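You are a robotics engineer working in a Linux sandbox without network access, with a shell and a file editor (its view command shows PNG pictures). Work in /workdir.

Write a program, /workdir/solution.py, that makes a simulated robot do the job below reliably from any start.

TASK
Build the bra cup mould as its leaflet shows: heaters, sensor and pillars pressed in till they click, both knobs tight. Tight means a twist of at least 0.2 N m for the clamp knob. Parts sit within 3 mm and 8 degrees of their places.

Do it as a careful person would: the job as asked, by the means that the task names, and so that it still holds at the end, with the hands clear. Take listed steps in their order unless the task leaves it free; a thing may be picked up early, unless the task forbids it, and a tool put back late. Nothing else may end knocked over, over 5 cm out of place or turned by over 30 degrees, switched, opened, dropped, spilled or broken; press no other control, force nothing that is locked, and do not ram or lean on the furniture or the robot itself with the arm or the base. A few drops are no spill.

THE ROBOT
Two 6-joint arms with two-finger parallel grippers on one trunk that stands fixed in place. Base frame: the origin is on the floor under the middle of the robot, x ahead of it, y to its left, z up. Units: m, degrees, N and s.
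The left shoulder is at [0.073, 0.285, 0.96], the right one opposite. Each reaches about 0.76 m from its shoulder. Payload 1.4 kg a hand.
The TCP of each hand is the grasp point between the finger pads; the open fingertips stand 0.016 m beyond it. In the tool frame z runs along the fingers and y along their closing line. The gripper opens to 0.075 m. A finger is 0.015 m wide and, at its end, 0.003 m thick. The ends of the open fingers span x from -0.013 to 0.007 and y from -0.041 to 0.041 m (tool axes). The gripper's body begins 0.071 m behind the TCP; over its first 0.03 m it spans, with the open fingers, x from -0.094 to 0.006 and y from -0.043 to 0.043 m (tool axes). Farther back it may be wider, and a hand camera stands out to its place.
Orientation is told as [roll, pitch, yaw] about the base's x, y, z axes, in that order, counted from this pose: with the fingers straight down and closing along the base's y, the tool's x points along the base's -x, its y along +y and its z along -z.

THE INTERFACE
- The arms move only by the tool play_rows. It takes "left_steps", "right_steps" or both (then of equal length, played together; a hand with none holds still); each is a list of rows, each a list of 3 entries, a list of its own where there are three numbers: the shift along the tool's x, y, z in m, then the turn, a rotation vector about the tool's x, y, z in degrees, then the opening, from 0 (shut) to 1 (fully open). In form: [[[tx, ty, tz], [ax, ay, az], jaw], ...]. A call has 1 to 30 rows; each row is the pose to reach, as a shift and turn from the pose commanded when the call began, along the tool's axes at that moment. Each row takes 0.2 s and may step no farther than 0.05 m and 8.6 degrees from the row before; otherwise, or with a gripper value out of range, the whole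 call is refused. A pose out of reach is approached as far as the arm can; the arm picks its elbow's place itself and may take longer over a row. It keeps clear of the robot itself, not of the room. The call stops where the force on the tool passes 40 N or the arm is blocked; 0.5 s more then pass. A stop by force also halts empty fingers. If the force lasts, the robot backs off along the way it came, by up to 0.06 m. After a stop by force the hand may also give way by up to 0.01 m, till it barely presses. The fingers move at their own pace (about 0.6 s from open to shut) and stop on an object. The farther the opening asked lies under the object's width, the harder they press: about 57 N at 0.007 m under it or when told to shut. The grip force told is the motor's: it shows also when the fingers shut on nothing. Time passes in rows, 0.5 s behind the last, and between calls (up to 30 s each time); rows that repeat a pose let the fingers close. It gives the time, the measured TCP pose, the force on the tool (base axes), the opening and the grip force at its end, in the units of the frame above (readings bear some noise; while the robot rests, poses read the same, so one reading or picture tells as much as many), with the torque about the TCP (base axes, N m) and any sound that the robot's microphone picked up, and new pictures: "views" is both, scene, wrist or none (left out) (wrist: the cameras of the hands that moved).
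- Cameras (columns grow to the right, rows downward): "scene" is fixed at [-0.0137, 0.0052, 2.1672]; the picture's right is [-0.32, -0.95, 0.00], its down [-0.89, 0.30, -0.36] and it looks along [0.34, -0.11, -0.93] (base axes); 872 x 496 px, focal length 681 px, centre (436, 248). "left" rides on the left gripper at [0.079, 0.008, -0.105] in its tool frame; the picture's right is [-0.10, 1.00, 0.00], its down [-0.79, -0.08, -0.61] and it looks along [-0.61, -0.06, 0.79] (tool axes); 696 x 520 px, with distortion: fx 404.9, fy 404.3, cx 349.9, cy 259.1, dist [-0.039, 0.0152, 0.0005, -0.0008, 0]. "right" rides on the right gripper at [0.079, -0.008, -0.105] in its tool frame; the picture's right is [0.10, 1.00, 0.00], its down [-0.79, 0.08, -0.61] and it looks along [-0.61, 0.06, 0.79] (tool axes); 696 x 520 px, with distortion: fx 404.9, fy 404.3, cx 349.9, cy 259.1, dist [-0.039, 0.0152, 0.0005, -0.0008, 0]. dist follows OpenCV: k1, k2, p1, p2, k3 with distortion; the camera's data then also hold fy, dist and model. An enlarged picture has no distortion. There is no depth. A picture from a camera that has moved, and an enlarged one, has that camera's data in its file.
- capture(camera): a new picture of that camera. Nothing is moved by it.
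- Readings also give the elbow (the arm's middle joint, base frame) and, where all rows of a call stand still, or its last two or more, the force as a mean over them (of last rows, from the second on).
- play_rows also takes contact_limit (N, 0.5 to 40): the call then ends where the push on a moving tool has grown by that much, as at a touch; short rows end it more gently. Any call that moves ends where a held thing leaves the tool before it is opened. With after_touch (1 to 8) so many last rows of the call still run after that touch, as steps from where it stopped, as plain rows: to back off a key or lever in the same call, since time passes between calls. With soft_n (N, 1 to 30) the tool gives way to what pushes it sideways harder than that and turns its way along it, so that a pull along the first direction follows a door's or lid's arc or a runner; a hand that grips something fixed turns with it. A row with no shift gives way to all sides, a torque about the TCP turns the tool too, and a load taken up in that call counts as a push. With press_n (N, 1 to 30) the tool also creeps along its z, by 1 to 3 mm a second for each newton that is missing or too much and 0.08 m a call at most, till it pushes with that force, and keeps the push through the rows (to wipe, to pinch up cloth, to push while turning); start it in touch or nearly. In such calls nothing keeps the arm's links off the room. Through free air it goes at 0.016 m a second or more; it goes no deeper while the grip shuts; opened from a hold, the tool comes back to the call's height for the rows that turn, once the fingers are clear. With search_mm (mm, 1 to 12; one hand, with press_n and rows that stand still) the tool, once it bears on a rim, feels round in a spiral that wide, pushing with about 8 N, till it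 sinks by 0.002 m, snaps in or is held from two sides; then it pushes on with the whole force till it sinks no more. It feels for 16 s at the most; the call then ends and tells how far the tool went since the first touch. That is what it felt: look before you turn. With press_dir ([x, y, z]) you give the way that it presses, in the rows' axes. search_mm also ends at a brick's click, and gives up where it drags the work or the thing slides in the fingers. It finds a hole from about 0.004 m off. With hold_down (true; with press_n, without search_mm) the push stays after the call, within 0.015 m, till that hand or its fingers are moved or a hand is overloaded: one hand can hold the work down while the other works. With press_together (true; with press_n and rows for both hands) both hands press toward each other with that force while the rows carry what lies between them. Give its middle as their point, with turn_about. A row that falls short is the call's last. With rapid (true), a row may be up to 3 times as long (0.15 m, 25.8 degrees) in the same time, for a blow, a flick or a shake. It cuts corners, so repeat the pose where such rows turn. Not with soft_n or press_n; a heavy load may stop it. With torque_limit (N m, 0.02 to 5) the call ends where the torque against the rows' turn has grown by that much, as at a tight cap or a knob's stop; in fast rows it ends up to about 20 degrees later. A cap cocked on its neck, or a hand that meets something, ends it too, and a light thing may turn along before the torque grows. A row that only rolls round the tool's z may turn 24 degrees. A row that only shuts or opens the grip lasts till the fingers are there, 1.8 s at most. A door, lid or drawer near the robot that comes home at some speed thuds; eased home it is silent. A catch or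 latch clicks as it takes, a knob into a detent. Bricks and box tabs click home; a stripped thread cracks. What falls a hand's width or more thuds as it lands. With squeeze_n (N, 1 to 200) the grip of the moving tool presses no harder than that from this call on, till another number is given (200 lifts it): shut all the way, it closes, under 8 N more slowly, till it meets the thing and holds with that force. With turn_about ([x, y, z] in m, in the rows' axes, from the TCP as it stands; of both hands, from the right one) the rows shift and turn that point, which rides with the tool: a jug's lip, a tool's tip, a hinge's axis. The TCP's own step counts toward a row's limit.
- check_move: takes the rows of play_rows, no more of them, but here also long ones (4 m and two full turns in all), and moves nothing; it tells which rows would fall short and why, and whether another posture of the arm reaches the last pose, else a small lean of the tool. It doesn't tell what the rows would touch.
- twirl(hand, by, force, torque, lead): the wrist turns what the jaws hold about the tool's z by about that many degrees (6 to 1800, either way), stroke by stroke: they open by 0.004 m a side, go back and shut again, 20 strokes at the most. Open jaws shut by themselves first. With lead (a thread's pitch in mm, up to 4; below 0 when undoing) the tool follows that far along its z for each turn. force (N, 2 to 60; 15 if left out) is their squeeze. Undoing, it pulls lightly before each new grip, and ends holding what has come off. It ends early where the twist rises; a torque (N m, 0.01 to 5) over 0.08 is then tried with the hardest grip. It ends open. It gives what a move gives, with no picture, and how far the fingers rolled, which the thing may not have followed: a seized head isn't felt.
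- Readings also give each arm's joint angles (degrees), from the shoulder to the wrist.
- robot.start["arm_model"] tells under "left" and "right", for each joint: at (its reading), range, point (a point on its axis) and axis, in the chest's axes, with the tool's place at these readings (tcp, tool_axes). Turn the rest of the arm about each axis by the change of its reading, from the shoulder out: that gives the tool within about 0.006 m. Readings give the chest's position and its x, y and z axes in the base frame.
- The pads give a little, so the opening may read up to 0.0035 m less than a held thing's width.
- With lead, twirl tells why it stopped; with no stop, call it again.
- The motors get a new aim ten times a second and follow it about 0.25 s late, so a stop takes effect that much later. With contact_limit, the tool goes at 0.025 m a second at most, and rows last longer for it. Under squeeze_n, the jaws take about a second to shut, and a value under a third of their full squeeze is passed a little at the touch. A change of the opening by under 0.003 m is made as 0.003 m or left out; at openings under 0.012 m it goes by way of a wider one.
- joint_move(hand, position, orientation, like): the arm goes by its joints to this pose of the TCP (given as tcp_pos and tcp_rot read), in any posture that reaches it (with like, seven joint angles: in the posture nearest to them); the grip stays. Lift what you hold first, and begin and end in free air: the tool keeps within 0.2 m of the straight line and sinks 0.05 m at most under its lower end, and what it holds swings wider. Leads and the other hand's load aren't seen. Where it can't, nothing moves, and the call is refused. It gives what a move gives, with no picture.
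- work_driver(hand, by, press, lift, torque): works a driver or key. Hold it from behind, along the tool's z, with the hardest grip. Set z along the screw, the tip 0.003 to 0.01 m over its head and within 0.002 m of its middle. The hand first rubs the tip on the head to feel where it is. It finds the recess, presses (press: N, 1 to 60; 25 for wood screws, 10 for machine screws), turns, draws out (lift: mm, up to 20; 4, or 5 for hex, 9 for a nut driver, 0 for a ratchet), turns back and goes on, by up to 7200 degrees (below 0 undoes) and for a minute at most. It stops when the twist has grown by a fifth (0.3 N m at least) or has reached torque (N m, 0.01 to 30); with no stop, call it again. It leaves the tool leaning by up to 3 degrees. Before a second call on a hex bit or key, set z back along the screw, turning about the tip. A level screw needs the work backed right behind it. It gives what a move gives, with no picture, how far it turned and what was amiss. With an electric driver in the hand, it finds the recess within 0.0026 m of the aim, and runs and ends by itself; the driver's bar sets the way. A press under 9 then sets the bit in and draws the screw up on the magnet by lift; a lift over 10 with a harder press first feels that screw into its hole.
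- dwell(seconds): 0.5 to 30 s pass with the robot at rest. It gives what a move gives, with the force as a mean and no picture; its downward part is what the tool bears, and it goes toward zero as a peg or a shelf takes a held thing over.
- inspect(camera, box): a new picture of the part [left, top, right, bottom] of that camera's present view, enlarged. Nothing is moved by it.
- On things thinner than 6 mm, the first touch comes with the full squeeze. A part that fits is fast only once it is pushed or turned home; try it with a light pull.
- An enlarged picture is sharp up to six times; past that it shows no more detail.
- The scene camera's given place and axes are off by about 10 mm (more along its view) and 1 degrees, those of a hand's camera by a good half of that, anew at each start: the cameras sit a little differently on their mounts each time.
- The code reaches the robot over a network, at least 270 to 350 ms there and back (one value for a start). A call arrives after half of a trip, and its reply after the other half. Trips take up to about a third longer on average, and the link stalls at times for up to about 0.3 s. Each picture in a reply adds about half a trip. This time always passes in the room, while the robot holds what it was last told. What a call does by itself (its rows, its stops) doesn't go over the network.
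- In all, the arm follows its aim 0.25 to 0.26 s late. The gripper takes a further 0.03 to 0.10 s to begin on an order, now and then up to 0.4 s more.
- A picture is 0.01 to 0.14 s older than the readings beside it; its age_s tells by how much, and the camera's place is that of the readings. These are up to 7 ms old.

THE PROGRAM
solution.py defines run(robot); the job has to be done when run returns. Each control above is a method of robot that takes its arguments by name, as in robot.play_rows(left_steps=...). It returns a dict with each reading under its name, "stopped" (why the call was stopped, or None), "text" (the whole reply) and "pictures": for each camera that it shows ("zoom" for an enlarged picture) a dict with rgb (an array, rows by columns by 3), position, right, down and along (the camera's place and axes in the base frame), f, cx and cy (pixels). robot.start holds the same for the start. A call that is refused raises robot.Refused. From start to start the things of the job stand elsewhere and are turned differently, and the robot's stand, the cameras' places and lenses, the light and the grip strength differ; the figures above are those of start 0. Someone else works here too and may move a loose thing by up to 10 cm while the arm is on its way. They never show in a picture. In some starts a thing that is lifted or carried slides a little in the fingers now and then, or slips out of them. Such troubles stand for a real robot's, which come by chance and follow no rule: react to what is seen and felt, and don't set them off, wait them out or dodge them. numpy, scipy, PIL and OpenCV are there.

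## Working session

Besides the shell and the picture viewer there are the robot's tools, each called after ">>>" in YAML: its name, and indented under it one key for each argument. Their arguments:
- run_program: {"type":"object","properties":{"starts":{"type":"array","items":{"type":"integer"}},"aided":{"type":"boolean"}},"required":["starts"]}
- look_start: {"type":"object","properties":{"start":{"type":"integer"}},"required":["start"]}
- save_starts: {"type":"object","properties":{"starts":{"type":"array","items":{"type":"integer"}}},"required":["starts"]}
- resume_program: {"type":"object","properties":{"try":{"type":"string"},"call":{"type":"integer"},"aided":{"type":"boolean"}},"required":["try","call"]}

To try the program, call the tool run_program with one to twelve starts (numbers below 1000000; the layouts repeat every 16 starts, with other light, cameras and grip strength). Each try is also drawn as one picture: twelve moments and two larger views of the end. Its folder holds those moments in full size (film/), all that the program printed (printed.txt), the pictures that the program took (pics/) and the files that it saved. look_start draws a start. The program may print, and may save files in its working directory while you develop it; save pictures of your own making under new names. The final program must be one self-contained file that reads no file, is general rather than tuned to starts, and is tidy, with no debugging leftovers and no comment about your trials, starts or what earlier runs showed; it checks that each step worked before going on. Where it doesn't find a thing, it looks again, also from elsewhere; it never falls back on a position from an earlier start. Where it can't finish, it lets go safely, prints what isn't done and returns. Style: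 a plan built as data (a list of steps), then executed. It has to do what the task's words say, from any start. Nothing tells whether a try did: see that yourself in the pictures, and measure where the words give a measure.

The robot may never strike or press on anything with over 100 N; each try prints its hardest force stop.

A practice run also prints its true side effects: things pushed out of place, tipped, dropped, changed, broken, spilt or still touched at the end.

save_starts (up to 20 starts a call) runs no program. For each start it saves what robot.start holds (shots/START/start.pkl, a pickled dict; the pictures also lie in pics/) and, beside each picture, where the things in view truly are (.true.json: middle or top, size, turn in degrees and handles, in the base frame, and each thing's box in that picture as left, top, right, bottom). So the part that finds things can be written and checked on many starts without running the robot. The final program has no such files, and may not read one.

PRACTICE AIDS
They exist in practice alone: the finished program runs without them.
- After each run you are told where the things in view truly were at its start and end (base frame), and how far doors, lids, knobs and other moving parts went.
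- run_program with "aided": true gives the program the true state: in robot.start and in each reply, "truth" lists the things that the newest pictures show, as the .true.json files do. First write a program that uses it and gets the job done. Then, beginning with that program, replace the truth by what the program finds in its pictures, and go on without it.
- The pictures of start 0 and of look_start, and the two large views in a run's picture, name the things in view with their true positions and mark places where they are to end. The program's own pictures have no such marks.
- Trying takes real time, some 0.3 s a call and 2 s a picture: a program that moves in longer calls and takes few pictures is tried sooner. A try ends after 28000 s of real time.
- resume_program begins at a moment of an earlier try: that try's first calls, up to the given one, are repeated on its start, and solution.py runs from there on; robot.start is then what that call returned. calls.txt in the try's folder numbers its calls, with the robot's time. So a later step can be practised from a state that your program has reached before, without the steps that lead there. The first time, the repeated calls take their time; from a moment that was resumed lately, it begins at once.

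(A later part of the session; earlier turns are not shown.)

```bash
cd /workdir; cat dev/src/00_head.py dev/src/10_geometry.py dev/src/20_picture.py
```

```text
"""Builds the bra cup mould of the leaflet with two soft arms.

The world frame is the robot's base frame, levelled on the mould's plate. All lengths are in
metres and all angles in radians. Poses are 4 x 4 matrices, or stacks of them.
"""
import contextlib
import itertools
from dataclasses import dataclass, field, replace
from functools import cached_property, lru_cache

import cv2
import numpy as np
from scipy.optimize import least_squares
from scipy.spatial import cKDTree
from scipy.spatial.transform import Rotation

MM = 0.001
DEG = np.pi / 180
TABLE = 0.74
X, Y, Z = np.eye(3)


class Trouble(Exception):
    """A step did not work as meant."""
# ------------------------------------------------------------------ geometry


def unit(v):
    return v / np.maximum(np.linalg.norm(v, axis=-1, keepdims=True), 1e-12)


def shift(x=0.0, y=0.0, z=0.0):
    x, y, z = np.broadcast_arrays(x, y, z)
    T = np.tile(np.eye(4), x.shape + (1, 1))
    T[..., 0, 3], T[..., 1, 3], T[..., 2, 3] = x, y, z
    return T


def rot(axis, angle):
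    """Turn about the x, y or z axis."""
    i, j = {"x": (1, 2), "y": (2, 0), "z": (0, 1)}[axis]
    T = np.tile(np.eye(4), np.shape(angle) + (1, 1))
    T[..., i, i] = T[..., j, j] = np.cos(angle)
    T[..., j, i], T[..., i, j] = np.sin(angle), -np.sin(angle)
    return T


def pose(position, axes):
    T = shift(*position)
    T[:3, :3] = axes
    return T


def inverse(T):
    return np.linalg.inv(T)


def apply(T, points):
    return points @ np.swapaxes(T[..., :3, :3], -1, -2) + T[..., None, :3, 3]


def moved(T, twist):
    """T shifted by twist[:3] and turned about its own origin by twist[3:], in world axes."""
    return pose(T[:3, 3] + twist[:3], Rotation.from_rotvec(twist[3:]).as_matrix() @ T[:3, :3])


def difference(A, B):
    """The twist that takes B to A."""
    turn = Rotation.from_matrix(A[..., :3, :3] @ np.swapaxes(B[..., :3, :3], -1, -2)).as_rotvec()
    return np.concatenate([A[..., :3, 3] - B[..., :3, 3], turn], -1)


def between(A, B, count):
    """Poses on the straight way from A to B, without A."""
    twist = difference(B, A)
    return np.array([moved(A, twist * k / count) for k in range(1, count + 1)])


def raised(T, height):
    return shift(z=height) @ T


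def flat(T, height=0.0):
    """The pose laid level at a height."""
    return shift(*T[:2, 3], height) @ rot("z", np.arctan2(T[1, 0], T[0, 0]))


def angle_between(a, b):
    return np.arccos(np.clip(np.sum(unit(a) * unit(b), -1), -1, 1))


def tool_axes(heading, tilt, spin=0.0):
    """Fingers down, leaning by tilt toward heading with the camera below, then spun."""
    return rot("z", heading) @ rot("y", np.pi - tilt) @ rot("z", spin)


def grid(*values):
    return [v.ravel() for v in np.meshgrid(*values, indexing="ij")]


class Solids:
    """A set of boxes and cylinders, with signed distances and sight lines."""

    def __init__(self, poses=(), halves=(), rounds=()):
        self.poses = np.reshape(poses, (-1, 4, 4))
        self.halves = np.reshape(halves, (-1, 3))
        self.rounds = np.array(rounds, bool)

    def __add__(self, other):
        return Solids(np.r_[self.poses, other.poses], np.r_[self.halves, other.halves],
                      np.r_[self.rounds, other.rounds])

    def at(self, T):
        return Solids(T @ self.poses, self.halves, self.rounds)

    def distance(self, points, far=0.06):
        """Distance of each point from the nearest solid, told up to far."""
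        cloud = points.reshape(-1, 3)
        result = np.full(len(cloud), far)
        x, y, z = np.ascontiguousarray(cloud.T)
        for T, half, is_round in zip(self.poses, self.halves, self.rounds):
            span = np.abs(T[:3, :3]) @ half + far
            near = np.flatnonzero((np.abs(z - T[2, 3]) < span[2]) & (np.abs(x - T[0, 3]) < span[0])
                                  & (np.abs(y - T[1, 3]) < span[1]))
            if len(near):
                local = np.abs((cloud[near] - T[:3, 3]) @ T[:3, :3])
                if is_round:
                    local[:, 0], local[:, 1] = np.hypot(local[:, 0], local[:, 1]), -1.0
                out = local - half
                gap = np.linalg.norm(np.maximum(out, 0), axis=1) + np.minimum(out.max(1), 0)
                result[near] = np.minimum(result[near], gap)
        return result.reshape(points.shape[:-1])

    def hide(self, points, eye, depth=0.3 * MM):
        """Which points lie behind a solid that is shrunk by depth, seen from the eye."""
        axes, half = self.poses[:, :3, :3], (self.halves - depth)[:, None]
        start = (points - self.poses[:, None, :3, 3]) @ axes
        way = (eye - points) @ axes + 1e-12
        enter, leave = (-start - half * np.sign(way)) / way, (-start + half * np.sign(way)) / way
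        a, b = np.sum(way[..., :2] ** 2, 2), np.sum((start * way)[..., :2], 2)
        root = np.sqrt(np.maximum(b * b - a * (np.sum(start[..., :2] ** 2, 2) - half[..., 0] ** 2), 0))
        enter[self.rounds, :, :2] = ((-b - root) / a)[self.rounds, :, None]
        leave[self.rounds, :, :2] = ((-b + root) / a)[self.rounds, :, None]
        return np.any(np.maximum(enter.max(2), 0.002) < np.minimum(leave.min(2), 0.9), 0)


def box(x, y, z):
    """A box from its three ranges."""
    span = np.array([x, y, z], float)
    return Solids([shift(*span.mean(1))], [(span[:, 1] - span[:, 0]) / 2], [False])


def cylinder(radius, z, x=0.0, y=0.0):
    return Solids([shift(x, y, (z[0] + z[1]) / 2)], [[radius, radius, (z[1] - z[0]) / 2]], [True])
# ------------------------------------------------------------------ pictures and outline fitting

EDGE = 0.012


def given_place(data):
    """The camera's pose as the robot tells it."""
    axes = np.stack([data["right"], data["down"], data["along"]], 1)
    return pose(data["position"], Rotation.from_matrix(axes).as_matrix())


class Picture:
    """A pinhole picture and the pose of its camera in the world."""

    def __init__(self, rgb, f, centre, place):
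        self.rgb, self.f, self.centre, self.place = rgb, f, np.array(centre, float), place
        self.tone = cv2.GaussianBlur(np.log(rgb.astype(np.float32) + 25), (0, 0), 0.8)
        self.screen = Solids()
        self.clear = np.pad(np.ones(np.subtract(rgb.shape[:2], 8), np.uint8), 4)

    @classmethod
    def of(cls, data, place):
        rgb, f = np.ascontiguousarray(data["rgb"]), data["f"]
        cx, cy = data["cx"] - 0.5, data["cy"] - 0.5
        if np.any(data.get("dist", 0)):
            lens = np.array([[f, 0, cx], [0, data.get("fy", f), cy], [0, 0, 1]])
            pinhole = np.array([[f, 0, cx], [0, f, cy], [0, 0, 1]])
            maps = cv2.initUndistortRectifyMap(lens, np.array(data["dist"], float), None, pinhole,
                                               rgb.shape[1::-1], cv2.CV_32FC1)
            rgb = cv2.remap(rgb, *maps, cv2.INTER_CUBIC, borderMode=cv2.BORDER_REPLICATE)
        return cls(rgb, f, (cx, cy), place)

    @property
    def eye(self):
        return self.place[:3, 3]

    def project(self, points):
        local = (points - self.eye) @ self.place[:3, :3]
        return local[..., :2] / np.maximum(local[..., 2:], 1e-3) * self.f + self.centre

    def sees(self, pixels):
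        u, v = pixels[..., 0], pixels[..., 1]
        return (u > 4) & (v > 4) & (u < self.clear.shape[1] - 5) & (v < self.clear.shape[0] - 5)

    def on_level(self, pixels, height):
        """Where the sight lines of these pixels cross a level plane."""
        slopes = (pixels - self.centre) / self.f
        rays = np.concatenate([slopes, np.ones_like(slopes[..., :1])], -1) @ self.place[:3, :3].T
        return self.eye + rays * (height - self.eye[2]) / np.minimum(rays[..., 2:], -1e-3)

    def pixel_size(self, point):
        return max((point - self.eye) @ self.place[:3, 2], 0.7 * np.linalg.norm(point - self.eye)) / self.f

    def sample(self, image, pixels):
        """Values of an image of this picture's size at a 2-d array of pixels."""
        return cv2.remap(image, pixels.astype(np.float32), None, cv2.INTER_LINEAR,
                         borderMode=cv2.BORDER_REPLICATE)

    def edges(self, pixels, normals, signs, reach):
        """Offset along each normal of the best edge within reach, and its strength."""
        step = 0.5
        offsets = np.arange(-np.ceil(reach / step) - 2, np.ceil(reach / step) + 3) * step
        line = pixels[:, None] + normals[:, None] * offsets[:, None]
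        side = normals[:, None, ::-1] * [1.2, -1.2]
        tone = sum(self.sample(self.tone, line + k * side) for k in (-1, 0, 1)) / 3
        slope = (tone[:, 2:] - tone[:, :-2]) / (2 * step)
        strength = np.sqrt(np.mean(slope ** 2, 2))
        strength[slope.mean(2) * signs[:, None] < 0] *= 0.1
        left, middle, right = strength[:, :-2], strength[:, 1:-1], strength[:, 2:]
        offsets = offsets[2:-2]
        merit = np.sqrt(middle) * np.exp(-0.5 * (offsets / reach) ** 2)
        best = np.arange(len(pixels)), (merit * ((middle >= left) & (middle >= right))).argmax(1)
        a, b, c = left[best], middle[best], right[best]
        fine = np.clip(0.5 * (a - c) / np.minimum(a - 2 * b + c, -1e-6), -0.5, 0.5)
        gaps = offsets[best[1]] + fine * step
        found = (pixels + normals * gaps[:, None])[:, None] + side * np.array([-2, -1, 0, 1, 2])[:, None]
        tone = self.sample(self.tone, found)
        ripple = np.sqrt(np.mean((tone[:, 2:] - tone[:, :-2]) ** 2, (1, 2))) / 2.4
        return gaps, np.maximum(b - 1.5 * ripple, 0) * ((b >= a) & (b >= c))

    def cover(self, solids):
        """Take the parts of the picture that lie behind these boxes out of sight."""
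        self.screen += solids
        for T, half in zip(solids.poses, solids.halves):
            corners = apply(T, np.stack(grid(*[np.linspace(-h, h, 5) for h in half]), 1))
            corners = corners[(corners - self.eye) @ self.place[:3, 2] > 0.02]
            if len(corners):
                cv2.fillConvexPoly(self.clear, cv2.convexHull(self.project(corners).astype(np.int32)), 0)
        return self

    @cached_property
    def open_view(self):
        """Where a small thing shows whole."""
        return cv2.erode(self.clear, disc(24))

    @cached_property
    def edge_ways(self):
        """For eight directions, how plainly an edge runs that way, from 0 to 100."""
        across, down = (cv2.Sobel(self.tone, -1, *order) / 8 for order in ((1, 0), (0, 1)))
        xx, xy, yy = (cv2.transform(a * b, np.full((1, 3), 1 / 3)) for a, b in ((across, across), (across, down), (down, down)))
        strength = 100 * np.clip(np.sqrt(xx + yy) / (3 * EDGE), 0, 1)
        ways = np.float32([(np.cos(k * np.pi / 8), np.sin(k * np.pi / 8)) for k in range(8)])
        return [(strength * cv2.pow((s * s * xx - 2 * s * c * xy + c * c * yy) / (xx + yy + 1e-9), 8)).astype(np.uint8) for c, s in ways]


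@lru_cache(maxsize=16)
def edge_maps(picture, slack):
    """For eight directions, how much more plainly than others an edge runs that way within some pixels."""
    maps = np.array([sum(cv2.dilate(way, disc(r)) for r in (slack // 2, slack)) // 2 for way in picture.edge_ways])
    return (maps.view(np.int8) - (maps.sum(0, np.int16) // 16).astype(np.int8)) * picture.clear.view(np.int8)


def disc(radius):
    return cv2.getStructuringElement(cv2.MORPH_ELLIPSE, (2 * radius + 1, 2 * radius + 1))


@dataclass
class Shape:
    """A body: solids that fill it and the lines that show in pictures.

    rings are (x, y, z, radius, sign, bevel) about the z axis, with sign 1 where they are darker inside.
    cones are (x, y, z0, radius0, z1, radius1) and show by their flanks. lines are pairs of points.
    """
    solids: Solids
    rings: list = field(default_factory=list)
    cones: list = field(default_factory=list)
    lines: list = field(default_factory=list)

    def plus(self, other, at):
        """This shape with another one standing at a point."""
        x, y, z = at
        return Shape(self.solids + other.solids.at(shift(*at)),
                     self.rings + [np.add(ring, (x, y, z, 0, 0, 0)) for ring in other.rings],
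                     self.cones + [np.add(cone, (x, y, z, 0, z, 0)) for cone in other.cones],
                     self.lines + [np.add(line, at) for line in other.lines])

    def outline(self, T, eye, spacing):
        """Points, tangents and contrast signs of the lines at pose T, hidden ones too."""
        eye = apply(inverse(T), eye[None])[0]
        parts = []

        def add_line(a, b):
            count = min(max(int(np.linalg.norm(b - a) / spacing), 2), 40)
            along = (np.arange(count)[:, None] + 0.5) / count
            parts.append((a + (b - a) * along, np.tile(unit(b - a), (count, 1)), np.zeros(count)))

        for x, y, z, radius, sign, bevel in self.rings:
            count = min(max(int(2 * np.pi * radius / spacing), 12), 96)
            angle = np.arange(count)[:, None] * 2 * np.pi / count
            out = np.cos(angle) * X + np.sin(angle) * Y
            aside = np.abs(out @ (eye - [x, y, z]) - radius)[:, None]
            share = aside / (aside + abs(eye[2] - z) + 1e-9)
            parts.append(([x, y, z] + (radius - share * abs(bevel)) * out - (1 - share) * bevel * Z, np.cross(Z, out),
                          np.full(count, sign * np.sign(eye[2] - z))))
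        for x, y, z0, r0, z1, r1 in self.cones:
            cosine = (r0 + (eye[2] - z0) * (r1 - r0) / (z1 - z0)) / max(np.hypot(eye[0] - x, eye[1] - y), 1e-6)
            if abs(cosine) < 0.9:
                for sense in (-1, 1):
                    angle = np.arctan2(eye[1] - y, eye[0] - x) + sense * np.arccos(cosine)
                    out = np.array([np.cos(angle), np.sin(angle), 0])
                    add_line([x, y, z0] + r0 * out, [x, y, z1] + r1 * out)
        for a, b in self.lines:
            add_line(np.array(a, float), np.array(b, float))
        points, tangents, signs = (np.concatenate(column) for column in zip(*parts))
        return apply(T, points), tangents @ T[:3, :3].T, signs

    def trace(self, picture, T, others=None):
        """The visible outline at pose T: world points, pixels, normals and signs."""
        points, tangents, signs = self.outline(T, picture.eye, 3 * picture.pixel_size(T[:3, 3]))
        pixels = picture.project(points)
        run = picture.project(points + 0.1 * MM * tangents) - pixels
        normals = unit(run)[:, ::-1] * [-1, 1]
        seen = picture.sees(pixels) & (np.hypot(*run.T) * picture.pixel_size(T[:3, 3]) > 0.05 * MM)
        seen[seen] = ~self.solids.at(T).hide(points[seen], picture.eye)
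        seen[seen] = ~(picture.screen + (others or Solids())).hide(points[seen], picture.eye, -0.9 * MM)
        return points[seen], pixels[seen], normals[seen], signs[seen]


@dataclass
class Fit:
    """A fitted pose, the share of the visible outline that lies on edges, and its size."""
    pose: np.ndarray
    support: float
    count: int

    @property
    def merit(self):
        return self.support ** 2 * self.count ** 0.25


def freedom(shifts, turns, axes=np.eye(3)):
    """Twists by which a pose may be expected to be off, along and about these axes."""
    twists = np.zeros((6, 6))
    twists[:3, :3], twists[3:, 3:] = axes * np.multiply(shifts, MM), axes * np.multiply(turns, DEG)
    return twists


def fit_outline(pictures, shape, start, twists, reach, others=None):
    """Move a shape along the twists till its outline lies on the pictures' edges."""
    amounts, T, found = np.zeros(twists.shape[1]), start, Fit(start, 0.0, 0)
    for share in (1.0, 0.6, 0.3, 0.1, 0.0):
        rows, gaps, strengths, widths, bearings = [], [], [], [], []
        for picture in pictures:
            points, pixels, normals, signs = shape.trace(picture, T, others)
            if len(points) < 4:
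                continue
            width = max(2.0, share * reach / picture.pixel_size(T[:3, 3]))
            gap, strength = picture.edges(pixels, normals, signs, width)
            local = (points - picture.eye) @ picture.place[:3, :3]
            pull = np.c_[normals, -np.sum(normals * local[:, :2], 1) / local[:, 2]] * picture.f / local[:, 2:]
            pull = pull @ picture.place[:3, :3].T
            rows.append(np.c_[pull, np.cross(points - T[:3, 3], pull)] @ twists)
            gaps.append(gap), strengths.append(strength), widths.append(np.full(len(gap), width))
            bearings.append(np.arctan2(normals[:, 1], normals[:, 0]) % np.pi // (np.pi / 6))
        if not rows:
            return found
        rows, gaps, strengths, widths, bearings = map(np.concatenate, (rows, gaps, strengths, widths, bearings))
        trust = np.clip(strengths / (3 * EDGE), 0, 1) ** 2
        step = np.zeros_like(amounts)
        for tightness in (1.0, 0.5, 0.3, 0.3):
            weight = trust / (1 + ((gaps - rows @ step) / (tightness * widths)) ** 2) ** 2 / (0.4 * widths) ** 2
            step = np.linalg.solve(rows.T * weight @ rows + np.eye(len(step)), rows.T * weight @ gaps - amounts)
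        amounts = amounts + step
        T = moved(start, twists @ amounts)
        rarity = 1 / (np.sum(bearings[:, None] == bearings, 1) + 0.15 * len(gaps))
        found = Fit(T, np.average((strengths > 0.6 * EDGE) & (np.abs(gaps - rows @ step) < 1.0), weights=rarity), len(gaps))
    return found


def outline_scores(picture, shape, poses, offsets, slack):
    """How well a shape's outline meets the picture's edges, for each pose and each shift of it."""
    pixel = picture.pixel_size(poses[0][:3, 3])
    maps = edge_maps(picture, int(np.clip(round(slack / pixel), 1, 10)))
    (rows, columns), axes = picture.clear.shape, picture.place[:3, :3]
    shifts = np.float32(offsets @ axes).T[:, :, None]
    scores = []
    for T in poses:
        points, tangents, _ = shape.outline(T, picture.eye, max(4 * pixel, 2 * slack))
        run = picture.project(points + 0.1 * MM * tangents) - picture.project(points)
        directions = np.round(np.arctan2(run[:, 1], run[:, 0]) / (np.pi / 8)).astype(np.int32) % 8
        x, y, z = np.float32((points - picture.eye) @ axes).T[:, None] + shifts
        scale = float(picture.f) / np.maximum(z, 0.01)
        u = np.clip(x * scale + float(picture.centre[0] + 0.5), 0, columns - 1).astype(np.int32)
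        v = np.clip(y * scale + float(picture.centre[1] + 0.5), 0, rows - 1).astype(np.int32)
        at = v * columns + u
        scores.append(maps.take(at + directions * rows * columns).sum(1) / (picture.clear.take(at).sum(1) + 0.3 * len(points)))
    return np.array(scores) / 100


def search_outline(pictures, shape, poses, offsets, slack, count):
    """The few shifted poses at which a shape's outline best meets the pictures' edges."""
    scores = sum(outline_scores(picture, shape, poses, offsets, slack) for picture in pictures)
    return [(scores[k].max(), shift(*offsets[scores[k].argmax()]) @ poses[k]) for k in np.argsort(-scores.max(1))[:count]]


def dark_holes(picture, height):
    """Middles (as complex numbers) and diameters of the round dark spots on a level plane."""
    grey = cv2.GaussianBlur(picture.rgb.max(2), (0, 0), 0.7)
    middles, sizes = [], []
    for level in np.geomspace(14, 130, 9):
        for contour in cv2.findContours((grey < level).astype(np.uint8), cv2.RETR_LIST, cv2.CHAIN_APPROX_NONE)[0]:
            if not 10 <= len(contour) <= 500 or cv2.contourArea(contour, True) > 0:
                continue
            rim = (picture.on_level(contour[:, 0].astype(float), height)[:, :2] / MM).astype(np.float32)
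            (x, y), (short, long), _ = cv2.fitEllipse(rim)
            if 3 < short and long < min(40, 1.5 * short) and cv2.contourArea(rim) > 0.72 * short * long:
                middle = complex(x, y) * MM
                size = (short + long) / 2 * MM + picture.pixel_size(np.array([x * MM, y * MM, height]))
                twins = [k for k, m in enumerate(middles) if abs(m - middle) < 3 * MM]
                if twins:
                    middles[twins[0]], sizes[twins[0]] = middle, size
                else:
                    middles.append(middle), sizes.append(size)
    return np.array(middles), np.array(sizes)


def match_holes(picture, pattern, height, slack, near=None):
    """Find a pattern of (x, y, radius) holes: the pose, and the pixels of the matched holes."""
    seen, sizes = dark_holes(picture, height)
    if len(seen) < 4:
        return None, {}
    model = pattern[:, 0] + 1j * pattern[:, 1]
    alike = np.abs(np.log(sizes[:, None] / 2 / pattern[:, 2])) < 0.35
    spot, hole = np.nonzero(alike)
    a, b = np.triu_indices(len(spot), 1)
    a, b = a[hole[a] != hole[b]], b[hole[a] != hole[b]]
    turn = (seen[spot[a]] - seen[spot[b]]) / (model[hole[a]] - model[hole[b]])
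    origin = seen[spot[a]] - turn * model[hole[a]]
    keep = np.abs(np.abs(turn) - 1) < slack
    if near is not None:
        keep &= (np.abs(origin - complex(*near[:2, 3])) < 0.09) & (np.abs(turn - complex(*near[:2, 0])) < 0.35)
    if not keep.any():
        return None, {}
    turn, origin = turn[keep], origin[keep]
    gaps = np.abs((turn[:, None] * model + origin[:, None])[:, None] - seen[:, None]) + ~alike
    tolerance = 2 * MM + 0.05 * slack
    best = (np.maximum(0, 1 - (gaps.min(1) / tolerance) ** 2).sum(1) + 0.2 * turn.real).argmax()
    pixels = picture.project(np.c_[seen.real, seen.imag, np.full(len(seen), height)])
    matched = {k: pixels[gap.argmin()] for k, gap in enumerate(gaps[best].T) if gap.min() < tolerance}
    return shift(origin[best].real, origin[best].imag, height) @ rot("z", np.angle(turn[best])), matched
```

```bash
cd /workdir; cat dev/src/30_arm.py dev/src/40_models.py
```

```text
# ------------------------------------------------------------------ the arms

SHOULDER, UPPER_ARM, FOREARM, WRIST, HAND_LENGTH, HAND_OFFSET = 0.02, 0.264, 0.2522, 0.074, 0.1663, 0.044
ELBOW_BEND = 13.76 * DEG
JOINT_RANGE = np.array([[-146, -86.8, 4, -86.8, -86.8, -116.8], [171, 116.8, 174, 86.8, 86.8, 116.8]]) * DEG
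STIFFNESS = np.array([80.0, 80.0, 80.0, 10.0, 10.0, 10.0])
FRICTION = np.array([0.24, 0.85, 0.6, 0.4, 0.46, 0.42]) * DEG
AIM_NOISE = 0.35 * DEG
GEAR_GIVE = np.array([0.05, 0.07, 0.03, 0.4, 0.2, 0.0]) * DEG
GEAR_PLAY = np.array([0.2, 0.0, 0.0, 0.08, 0.07, 0.07]) * DEG
PLAY_TORQUE = np.array([0.2, 0.2, 0.2, 0.04, 0.04, 0.04])
LINK_MASSES = np.array([1.24, 0.85, 0.46, 0.35, 0.55])
# How far off may be: the base's place and turn, the joint zeros, the camera's place and turn.
ERROR_SIZES = np.repeat([20 * MM, 1.5 * DEG, 3 * DEG, 3 * DEG, 7 * MM, 0.4 * DEG], 3)
FULL_OPENING = 0.075


def link_frames(q):
    """Frames at the shoulder, the elbow, the two wrist joints and the TCP, in the arm's base."""
    q = np.moveaxis(q, -1, 0)
    shoulder = rot("z", q[0]) @ shift(SHOULDER) @ rot("y", q[1])
    elbow = shoulder @ shift(z=UPPER_ARM) @ rot("y", q[2] - ELBOW_BEND)
    pitch = elbow @ shift(z=FOREARM) @ rot("y", q[3] + ELBOW_BEND)
    yaw = pitch @ shift(z=WRIST) @ rot("x", q[4])
    return shoulder, elbow, pitch, yaw, yaw @ rot("z", q[5]) @ shift(HAND_OFFSET, 0, HAND_LENGTH)


def forward(q):
    return link_frames(q)[-1]


def backward(T):
    """Joint angles for TCP poses in the arm's base; not a number where out of reach."""
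    wrist = (T @ shift(-HAND_OFFSET, 0, -HAND_LENGTH))[..., :3, 3]
    heading = np.arctan2(wrist[..., 1], wrist[..., 0])
    turned = rot("z", -heading) @ T
    pitch = np.arctan2(turned[..., 0, 2], turned[..., 2, 2]) % (2 * np.pi)
    yaw = -np.arcsin(np.clip(turned[..., 1, 2], -1, 1))
    rolled = rot("x", -yaw) @ rot("y", -pitch) @ turned
    out = np.hypot(wrist[..., 0], wrist[..., 1]) - SHOULDER - WRIST * np.sin(pitch)
    up = wrist[..., 2] - WRIST * np.cos(pitch)
    cosine = (out ** 2 + up ** 2 - UPPER_ARM ** 2 - FOREARM ** 2) / (2 * UPPER_ARM * FOREARM)
    bend = np.arccos(np.where(np.abs(cosine) < 1, cosine, np.nan))
    lift = np.arctan2(out, up) - np.arctan2(FOREARM * np.sin(bend), UPPER_ARM + FOREARM * np.cos(bend))
    return np.stack([heading, lift, bend + ELBOW_BEND, pitch - lift - bend - ELBOW_BEND, yaw,
                     np.arctan2(rolled[..., 1, 0], rolled[..., 0, 0])], -1)


def joint_axes(q):
    """A point on each joint's axis, the axes, and the TCP pose."""
    shoulder, elbow, pitch, yaw, tcp = link_frames(q)
    points = np.array([np.zeros(3)] + [T[:3, 3] for T in (shoulder, elbow, pitch, yaw, yaw)])
    return points, np.array([Z, shoulder[:3, 1], elbow[:3, 1], pitch[:3, 1], yaw[:3, 0], yaw[:3, 2]]), tcp


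def jacobian(q):
    points, axes, tcp = joint_axes(q)
    return np.c_[np.cross(axes, tcp[:3, 3] - points), axes].T


def holding_torque(q):
    """The torques with which the motors bear the arm's own weight."""
    p, axes, tcp = joint_axes(q)
    centres = np.array([(p[1] + p[2]) / 2, 0.45 * p[2] + 0.55 * p[3], 0.2 * p[3] + 0.8 * p[4], p[4],
                        p[4] + tcp[:3, :3] @ [0.005, 0, 0.085]])
    arms = np.cross(centres[None] - p[:, None], 9.81 * Z) * LINK_MASSES[:, None]
    return np.triu(np.einsum("jmk,jk->jm", arms, axes), -1).sum(1)


def gear_slip(q, command):
    """How far the links trail what the motors read."""
    torque = STIFFNESS * (command - q) + holding_torque(q)
    return GEAR_GIVE * torque + GEAR_PLAY * np.tanh(torque / PLAY_TORQUE)


class Arm:
    """One arm: its calibrated kinematics, and moves that allow for its friction and softness.

    Joint angles are those of the links; only `motors` and `command` are as the motors read them.
    """

    def __init__(self, robot, side):
        self.robot, self.side = robot, side
        self.sign = 1 if side == "right" else -1
        self.mirror = np.array([self.sign, 1, 1, 1, self.sign, self.sign])
        self.limits = np.sort(JOINT_RANGE * self.mirror, 0)
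        self.given_base = shift(0.06, -0.3 * self.sign, 0.96)
        self.errors, self.views = np.zeros(18), []
        self.read(robot.start)
        self.given_mount = inverse(self.given_base @ forward(self.motors)) @ given_place(robot.start["pictures"][side])
        self.command = self.motors.copy()
        self.opening = FULL_OPENING
        self.lags = np.array([-FRICTION, FRICTION])
        self.rising = np.ones(6, bool)
        self.held = self.grasp = None
        self.loaded = self.lost = False
        self.heard = ""

    def read(self, reply):
        angles = np.delete(reply[self.side + "_joint angles"], 2) - np.array([0, 0, 0, 0, 90, 0])
        axes = Rotation.from_euler("xyz", reply[self.side + "_tcp_rot"], degrees=True).as_matrix()
        tcp = pose(reply[self.side + "_tcp_pos"], axes) @ rot("y", np.pi)
        self.motors = np.nanmean([angles * DEG * self.mirror, backward(inverse(self.given_base) @ tcp)], 0)
        self.width = reply[self.side + "_width"]
        self.reply = reply

    def call(self, control, **arguments):
        try:
            self.read(getattr(self.robot, control)(**arguments))
        except self.robot.Refused as refusal:
            raise Trouble(f"the {self.side} arm refused a move: {refusal}") from refusal
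        return self.reply

    @property
    def base(self):
        return moved(self.given_base, self.errors[:6])

    @property
    def joints(self):
        return self.motors + self.errors[6:12] - gear_slip(self.motors, self.command)

    @property
    def tool(self):
        return self.base @ forward(self.joints)

    @property
    def mount(self):
        return moved(self.given_mount, self.errors[12:])

    def solve(self, T):
        return backward(inverse(self.base) @ T)

    def room(self, q):
        """The least angle left to a joint's limit; below zero where out of reach."""
        motors = q - self.errors[6:12]
        room = np.minimum(motors - self.limits[0], self.limits[1] - motors)
        room[..., 2] = np.minimum(room[..., 2], np.minimum(q[..., 2], motors[..., 2]) - ELBOW_BEND - 12 * DEG)
        return np.nan_to_num(room.min(-1), nan=-1.0)

    def calibrate(self, place):
        """Refit the arm's errors, given where its camera truly is now."""
        self.views.append((self.motors - gear_slip(self.motors, self.command), place))
        joints, places = map(np.array, zip(*self.views))

        def misfit(sizes):
            errors = sizes * ERROR_SIZES
            camera = moved(self.given_base, errors[:6]) @ forward(joints + errors[6:12]) @ moved(self.given_mount, errors[12:])
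            off = difference(camera @ shift(z=0.2), places @ shift(z=0.2))
            return np.r_[(off / np.repeat([0.5 * MM, 0.12 * DEG], 3)).ravel(), sizes]

        self.errors = least_squares(misfit, self.errors / ERROR_SIZES, loss="soft_l1", f_scale=2.0).x * ERROR_SIZES

    def resync(self):
        """Make the commanded pose known again, by an absolute move to where the arm is."""
        T = self.given_base @ forward(self.motors)
        angles = Rotation.from_matrix((T @ rot("y", np.pi))[:3, :3]).as_euler("xyz", degrees=True)
        command = self.motors.copy()
        self.call("joint_move", hand=self.side, position=T[:3, 3].tolist(), orientation=angles.tolist())
        self.command, self.lost = command, False

    def send(self, commands, **options):
        """Play motor commands as rows, split where they are too long."""
        steps, last = [], self.command
        for command in np.clip(commands, self.limits[0] + 0.3 * DEG, self.limits[1] - 0.3 * DEG):
            command[2] = max(command[2], ELBOW_BEND + 4 * DEG)
            for count in range(1, 80):
                part = np.linspace(last, command, count + 1)
                poses = forward(part)
                twists = difference(poses[1:], poses[:-1])
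                if (np.linalg.norm(twists.reshape(-1, 2, 3), axis=2) < [0.045, 8 * DEG]).all():
                    break
            steps += list(part[1:])
            last = command
        while steps:
            count = next(n for n in range(min(30, len(steps)), 0, -1)
                         if np.abs(steps[n - 1] - self.command).sum() < 170 * DEG or n == 1)
            part, steps = np.array(steps[:count]), steps[count:]
            twists = difference(inverse(forward(self.command)) @ forward(part), np.eye(4))
            rows = [[t[:3].tolist(), (t[3:] / DEG).tolist(), self.opening / FULL_OPENING] for t in twists]
            self.call("play_rows", **{self.side + "_steps": rows}, **options)
            self.command = part[-1]
            self.heard += str(self.reply.get("heard") or "")
            if self.reply["stopped"] or "short by" in self.reply["text"]:
                self.command, self.lost = self.motors.copy(), True
                raise Trouble(f"the {self.side} arm was stopped: {self.reply['stopped'] or 'out of reach'}")

    def burden(self, q):
        """The wrench with which the tool bears what it carries."""
        if not self.loaded:
            return np.zeros(6)
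        weight = 9.81 * self.held.kind.mass * Z
        lever = forward(q)[:3, :3] @ (inverse(self.grasp.pose) @ shift(z=self.held.kind.middle))[:3, 3]
        return np.r_[weight, np.cross(lever, weight)]

    def follow(self, path, wrench=np.zeros(6), learn=True, **options):
        """Lead the links along joint angles, pushing with a wrench (or one for each point).

        Each motor that has to move is told to go farther by the lag that its friction causes. In free
        air the lag is learnt from where the arm comes to rest.
        """
        last, commands = self.joints, []
        idle = np.abs(path - last).max(0) < 0.17 * DEG
        for q, push in zip(path, np.broadcast_to(wrench, (len(path), 6))):
            self.rising = np.where(np.abs(q - last) > 0.15 * DEG, q > last, self.rising)
            last = np.where(np.abs(q - last) > 0.15 * DEG, q, last)
            lag = np.where(idle, self.lags.mean(0), np.where(self.rising, self.lags[1], self.lags[0]))
            lag = lag + jacobian(q).T @ (push + self.burden(q)) / STIFFNESS
            commands.append(q - self.errors[6:12] + gear_slip(q, q + lag) + lag)
        self.send(np.array(commands), **options)
        if learn:
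            miss = np.clip(path[-1] - self.joints, -2 * DEG, 2 * DEG)
            miss = 0.5 * miss - 0.35 * np.clip(miss, -AIM_NOISE, AIM_NOISE)
            self.lags += miss * np.where([~self.rising, self.rising], 1.0, 0.7)
            middle = np.clip(self.lags.mean(0), -4 * DEG, 4 * DEG)
            half = np.clip((self.lags[1] - self.lags[0]) / 2, 0.5 * FRICTION, 1.6 * FRICTION)
            self.lags = np.array([middle - half, middle + half])

    def reach(self, poses):
        path = self.solve(poses)
        if self.room(path).min() < -0.5 * DEG:
            raise Trouble(f"the {self.side} arm does not reach")
        return path

    def line(self, T, step=0.015, **options):
        """Move the tool straight to a pose."""
        twist = difference(T, self.tool)
        count = int(max(np.linalg.norm(twist[:3]) / step, np.linalg.norm(twist[3:]) / (5 * DEG))) + 1
        self.follow(self.reach(between(self.tool, T, count)), **options)

    def push(self, poses, forces):
        """Lead the tool through poses where it may touch things, with a force at each."""
        self.follow(self.reach(np.array(poses)), np.c_[forces, np.zeros((len(poses), 3))], learn=False)

    def relax(self):
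        """Stop pushing, and bear no load."""
        self.loaded = False
        calm = self.motors + self.lags.mean(0)
        self.send(np.linspace(self.command, calm, 2 + int(np.abs(calm - self.command).max() / (3 * DEG)))[1:])

    def miss(self, T):
        """How far the fingers are from a pose."""
        twist = difference(T, self.tool)
        return np.linalg.norm(twist[:3]) + 0.02 * np.linalg.norm(twist[3:])

    def settle(self, T, tolerance=1.5 * MM, tries=3):
        for _ in range(tries):
            if self.miss(T) < tolerance:
                break
            self.line(T)

    def grip(self, opening, **options):
        self.opening = float(np.clip(opening, 0, FULL_OPENING))
        self.send(np.array([self.command]), **options)
        return self.width

    def look(self, box=None):
        """A picture of the hand's camera, enlarged where a box is given."""
        if box is None:
            data = self.robot.capture(camera=self.side)["pictures"][self.side]
        else:
            data = self.robot.inspect(camera=self.side, box=[float(v) for v in box])["pictures"]["zoom"]
        return Picture.of(data, self.tool @ self.mount)
# ------------------------------------------------------------------ the parts


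def rectangle(x, y, z):
    corners = [(x, y, z), (-x, y, z), (-x, -y, z), (x, -y, z)]
    return list(zip(corners, corners[1:] + corners[:1]))


def slab(x, y, z, holes=(), dark=1):
    """A block from its half sizes and its range in z, with (x, y, radius) holes; all in mm."""
    x, y, z = x * MM, y * MM, np.multiply(z, MM)
    return Shape(box((-x, x), (-y, y), z), [(a * MM, b * MM, z[1], r * MM, dark, 0) for a, b, r in holes],
                 lines=rectangle(x, y, z[1]))


def turned(profile, rings):
    """A round body from its (radius, z) profile and the (radius, z, bevel) rings that show, in mm."""
    shape = Shape(Solids(), [np.multiply((0, 0, z, r, 0, bevel), MM) for r, z, bevel in rings])
    for (r0, z0), (r1, z1) in itertools.pairwise(np.multiply(profile, MM)):
        if z1 > z0 + 2.5 * MM:
            shape.cones.append((0, 0, z0, r0, z1, r1))
        if z1 > z0:
            steps = np.linspace((r0, z0), (r1, z1), int(abs(r1 - r0) / (4 * MM)) + 2)
            for low, high in itertools.pairwise(steps):
                shape.solids += cylinder(min(low[0], high[0]), (low[1], high[1]))
    return shape


def headed(pin, head):
    """A pin with a head, from their radii in mm."""
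    return turned([(pin - 0.7, 0), (pin, 1), (pin, 17), (head, 17), (head, 35.5), (head - 1.4, 37)],
                  [(pin, 0, -0.9), (pin, 17, 0), (head, 17, 0), (head, 37, 1.4)])


@dataclass
class Grasp:
    """The tool's pose on a part, the width held, the opening beforehand and a cost.

    A grasp that is not firm serves only to move a part over the table.
    """
    pose: np.ndarray
    width: float
    opening: float
    cost: float = 0.0
    firm: bool = True


def pinch(at, lean, bite, width, cost=0.0, play=16):
    """Fingers that lean about their closing line and reach past a point by bite; in mm and degrees."""
    T = at @ tool_axes(0, lean * DEG) @ shift(-1.0 * MM, 0, (bite - 16) * MM)
    return Grasp(T, width * MM, min((width + play) * MM, FULL_OPENING), cost)


def low_bite(depth, tilt):
    """The bite that takes the fingertips' lowest corner a depth below the point, at a tilt."""
    return (depth - 6 * abs(np.sin(tilt * DEG))) / np.cos(tilt * DEG)


def rod_grasps(radius, height, bite, lying_height):
    """Grasps of a round part: from above while it stands, and by the fingertips while it lies."""
    grasps = []
    for play, cost in ((16, 0.0), (9, 0.4)):
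        grasps += [pinch(shift(z=height * MM), lean, bite, 2 * radius, cost, play) for lean in (-30, -15, 0, 15, 30, 40, 50, 58)]
        grasps += [pinch(shift(z=lying_height * MM), lean, low_bite(radius - 1.2, abs(lean) - 90), 2 * radius, cost + 0.3, play)
                   for lean in (-115, -90, -65, -45, -37, 56, 70, 90, 115, 143)]
    return grasps


def rest_pose(height, tilt, spot):
    """A part tilted by some degrees, with the point spot of its axis at a height; in mm."""
    return shift(z=height * MM) @ rot("y", tilt * DEG) @ shift(z=-spot * MM)


@dataclass(eq=False)
class Kind:
    """A kind of thing: how it looks, how it may lie about and how it may be held.

    tint names its colour and size is how wide that shows. rests tell its poses on a level surface, and
    symmetry by how many degrees it may be turned about its axis.
    """
    name: str
    count: int
    shape: Shape
    tint: str
    size: float
    rests: list
    grasps: list = field(default_factory=list)
    squeeze: float = 200
    mass: float = 0.0
    symmetry: int = 15

    @property
    def round(self):
        return self.symmetry < 180

    @property
    def small(self):
        return self.size < 0.03

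    @property
    def middle(self):
        return self.rests[0][2] * MM

    @property
    def radius(self):
        return self.shape.solids.halves[:, 0].max()

    @property
    def length(self):
        return np.max(self.shape.solids.poses[:, 2, 3] + self.shape.solids.halves[:, 2])

    @property
    def spread(self):
        """How widely and in what steps its outline is sought round a first guess, in mm."""
        return (32, 4) if not self.tint else (4.5, 2.25) if self.small else (20, 5) if self.round else (72, 8)

    @property
    def spins(self):
        return rot("z", np.arange(0, 360, self.symmetry) * DEG)


PLATE_TOP = TABLE + 21 * MM
PILLAR_HOLES = [(62, 122), (62, -122), (-62, 122), (-62, -122)]
HEATER_HOLES = [(66, 64), (66, -64), (-66, 64), (-66, -64)]
DIE_HOLES = [(0, -64), (0, 64)]
SENSOR_HOLES = [(-30, 0)]
STUDS = [(62, 0), (-62, 0)]
PLATE_HOLES = [(*at, radius) for holes, radius in ((PILLAR_HOLES, 6), (HEATER_HOLES, 5.1), (DIE_HOLES, 15.2), (SENSOR_HOLES, 3.1))
               for at in holes]
STUD = turned([(4, 0), (4, 65), (3, 66)], [(4, 66, 1)])
PLATE = Kind("plate", 1, slab(80, 138, (-21, 0), PLATE_HOLES).plus(STUD, (62 * MM, 0, 0)).plus(STUD, (-62 * MM, 0, 0)), "", 0.16,
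             [(21, 0, 0)], symmetry=360)
HEATER = Kind("heater", 4, headed(5, 8), "white", 14 * MM,
              [(8, 90, 27), (10, 180, 27)], rod_grasps(8, 29, 6, 27))
SENSOR = Kind("sensor", 1, headed(3, 6.5), "yellow", 12 * MM,
              [(6.5, 90, 27), (10, 180, 27)], rod_grasps(6.5, 29, 6, 27))
PILLAR = Kind("pillar", 4, turned([(4, 0), (6, 2), (6, 83), (4, 85)], [(6, 0, -2), (6, 85, 2)]), "", 12 * MM,
              [(6, 90, 42.5)], rod_grasps(6, 66, 13, 58), mass=0.07)
SPRING = Kind("spring", 4, turned([(10, 0), (10, 46)], [(10, 0, 0), (10, 46, 0), (6.6, 46, 0)]), "blue", 18 * MM,
              [(23, 0, 23), (10, 90, 23)], rod_grasps(10, 35, 9, 30), squeeze=25)
KNOB = Kind("knob", 2, turned([(9, 0), (9, 4), (14, 4), (14, 14)], [(14, 4, 0), (14, 14, 0), (4.3, 14, 0)]), "black", 22 * MM,
            [(10, 0, 10)], [pinch(shift(z=9 * MM), lean, low_bite(6.5, lean), 28, cost, play)
                           for play, cost in ((16, 0.0), (9, 0.4)) for lean in (-20, -10, 0, 10, 20, 30, 40, 47, 53)], squeeze=30)
DIE = Kind("die", 2, turned([(14.7, 0), (14.7, 11), (26, 14.5), (41, 27.5), (49.5, 41), (52, 56)], [(52, 56, 0), (46.3, 56, 0)]), "steel", 0.07,
           [(30, 0, 28), (40, 0, 28), (31, 22, 28), (30, 43, 28)],
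           [pinch(shift(0, side * 48 * MM, 48 * MM) @ rot("x", -side * 10 * DEG), lean, 9, 6, play=20)
            for side in (-1, 1) for lean in range(-40, 51, 10)], mass=0.2)
FRAME_HOLES = [(*at, radius) for holes, radius in ((PILLAR_HOLES, 6.5), (STUDS, 4.9), (DIE_HOLES, 48.4)) for at in holes]
FRAME = Kind("frame", 1, slab(80, 138, (0, 6), FRAME_HOLES, 0).plus(slab(23, 7.5, (6, 28)), (0, 0, 0)), "red", 0.16,
             [(6, 0, 6), (18, 0, 6)],
             [pinch(shift(z=19 * MM) @ rot("z", turn * DEG), lean, low_bite(10, lean), width, cost)
              for turn, width, cost in ((0, 15, 0.0), (90, 46, 0.3)) for lean in range(-30, 51, 10)], mass=0.4, symmetry=180)
RACK_PILLARS = [(35, y) for y in (100, 50, 0, -50)]
RACK_HOLES = {HEATER: [(-35, y) for y in (100, 50, 0, -50)], SENSOR: [(0, -100)], PILLAR: RACK_PILLARS}
RACK = Kind("rack", 1, slab(60, 125, (-22, 0), [(*at, 6.15) for at in RACK_HOLES[HEATER]] + [(0, -100, 4.1)]), "wood", 0.12,
            [(22, 0, 0)], symmetry=360)
DIE_RACK = Kind("die rack", 1, slab(41, 120, (-22, 0), [(0, -70, 16.5), (0, 70, 16.5)]), "wood", 0.07,
                [(22, 0, 0)], symmetry=360)
# Seats in a host: their places, the height of the part's lowest tip there and how deep it goes, in mm.
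SEATS = {(PLATE, HEATER): (HEATER_HOLES, -17, 17), (PLATE, SENSOR): (SENSOR_HOLES, -17, 17),
         (PLATE, PILLAR): (PILLAR_HOLES, -16, 16), (PLATE, DIE): (DIE_HOLES, -10, 10),
         (PLATE, SPRING): (PILLAR_HOLES, 0, 69), (PLATE, FRAME): ([(0, 0)], 46, 23), (PLATE, KNOB): (STUDS, 58, 8),
         (RACK, HEATER): (RACK_HOLES[HEATER], -17, 17), (RACK, SENSOR): (RACK_HOLES[SENSOR], -17, 17),
         (RACK, PILLAR): (RACK_PILLARS, -17.5, 17.5), (DIE_RACK, DIE): ([(0, -70), (0, 70)], -10, 10)}
SNAPS = (HEATER, SENSOR, PILLAR)
PARTS = (HEATER, SENSOR, PILLAR, DIE, SPRING, FRAME, KNOB)

# The leaflet stands on the middle of its foot. Its edges and ruled lines run between (y, z) ends, in mm.
LEAFLET_SETBACK, TABLE_DEPTH = 0.385, 0.595
LEAFLET_LEAN = rot("y", 29.5 * DEG)
LEAFLET_LINES = ([[(y, low), (y, 260)] for y, low in ((-210, 0), (-101, 96), (0, 8), (101, 96), (210, 0))]
                 + [[(-210, z), (210, z)] for z in (0, 96, 185)] + [[(-41, 12), (-41, 80)], [(-41, 80), (-158, 80)]])
LEAFLET = Shape(box((0, 0.15), (-0.21, 0.21), (0, 0.3)).at(LEAFLET_LEAN),
                lines=[apply(LEAFLET_LEAN, np.c_[[0, 0], ends] * MM) for ends in LEAFLET_LINES])
# What stands round the table: other work and a shelf, seen from the plate, and a column at its left end.
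NEIGHBOURS = box((-0.4, 0.5), (-1.3, -0.69), (-0.1, 0.19)) + box((0.37, 0.9), (-1.3, 1.0), (-0.1, 0.2))
COLUMN = box((-0.15, 0.5), (0.015, 0.5), (-0.7, 1.2))
WIDE_LEAFLET = box((0, 0.15), (-0.28, 0.28), (0, 0.3)).at(shift(0.11, 0, -0.021) @ LEAFLET_LEAN)
TRUNK = box((-0.3, 0.1), (-0.1, 0.1), (0.0, 1.6)) + cylinder(0.08, (0.9, 1.04), 0.06, 0.3) + cylinder(0.08, (0.9, 1.04), 0.06, -0.3)
```

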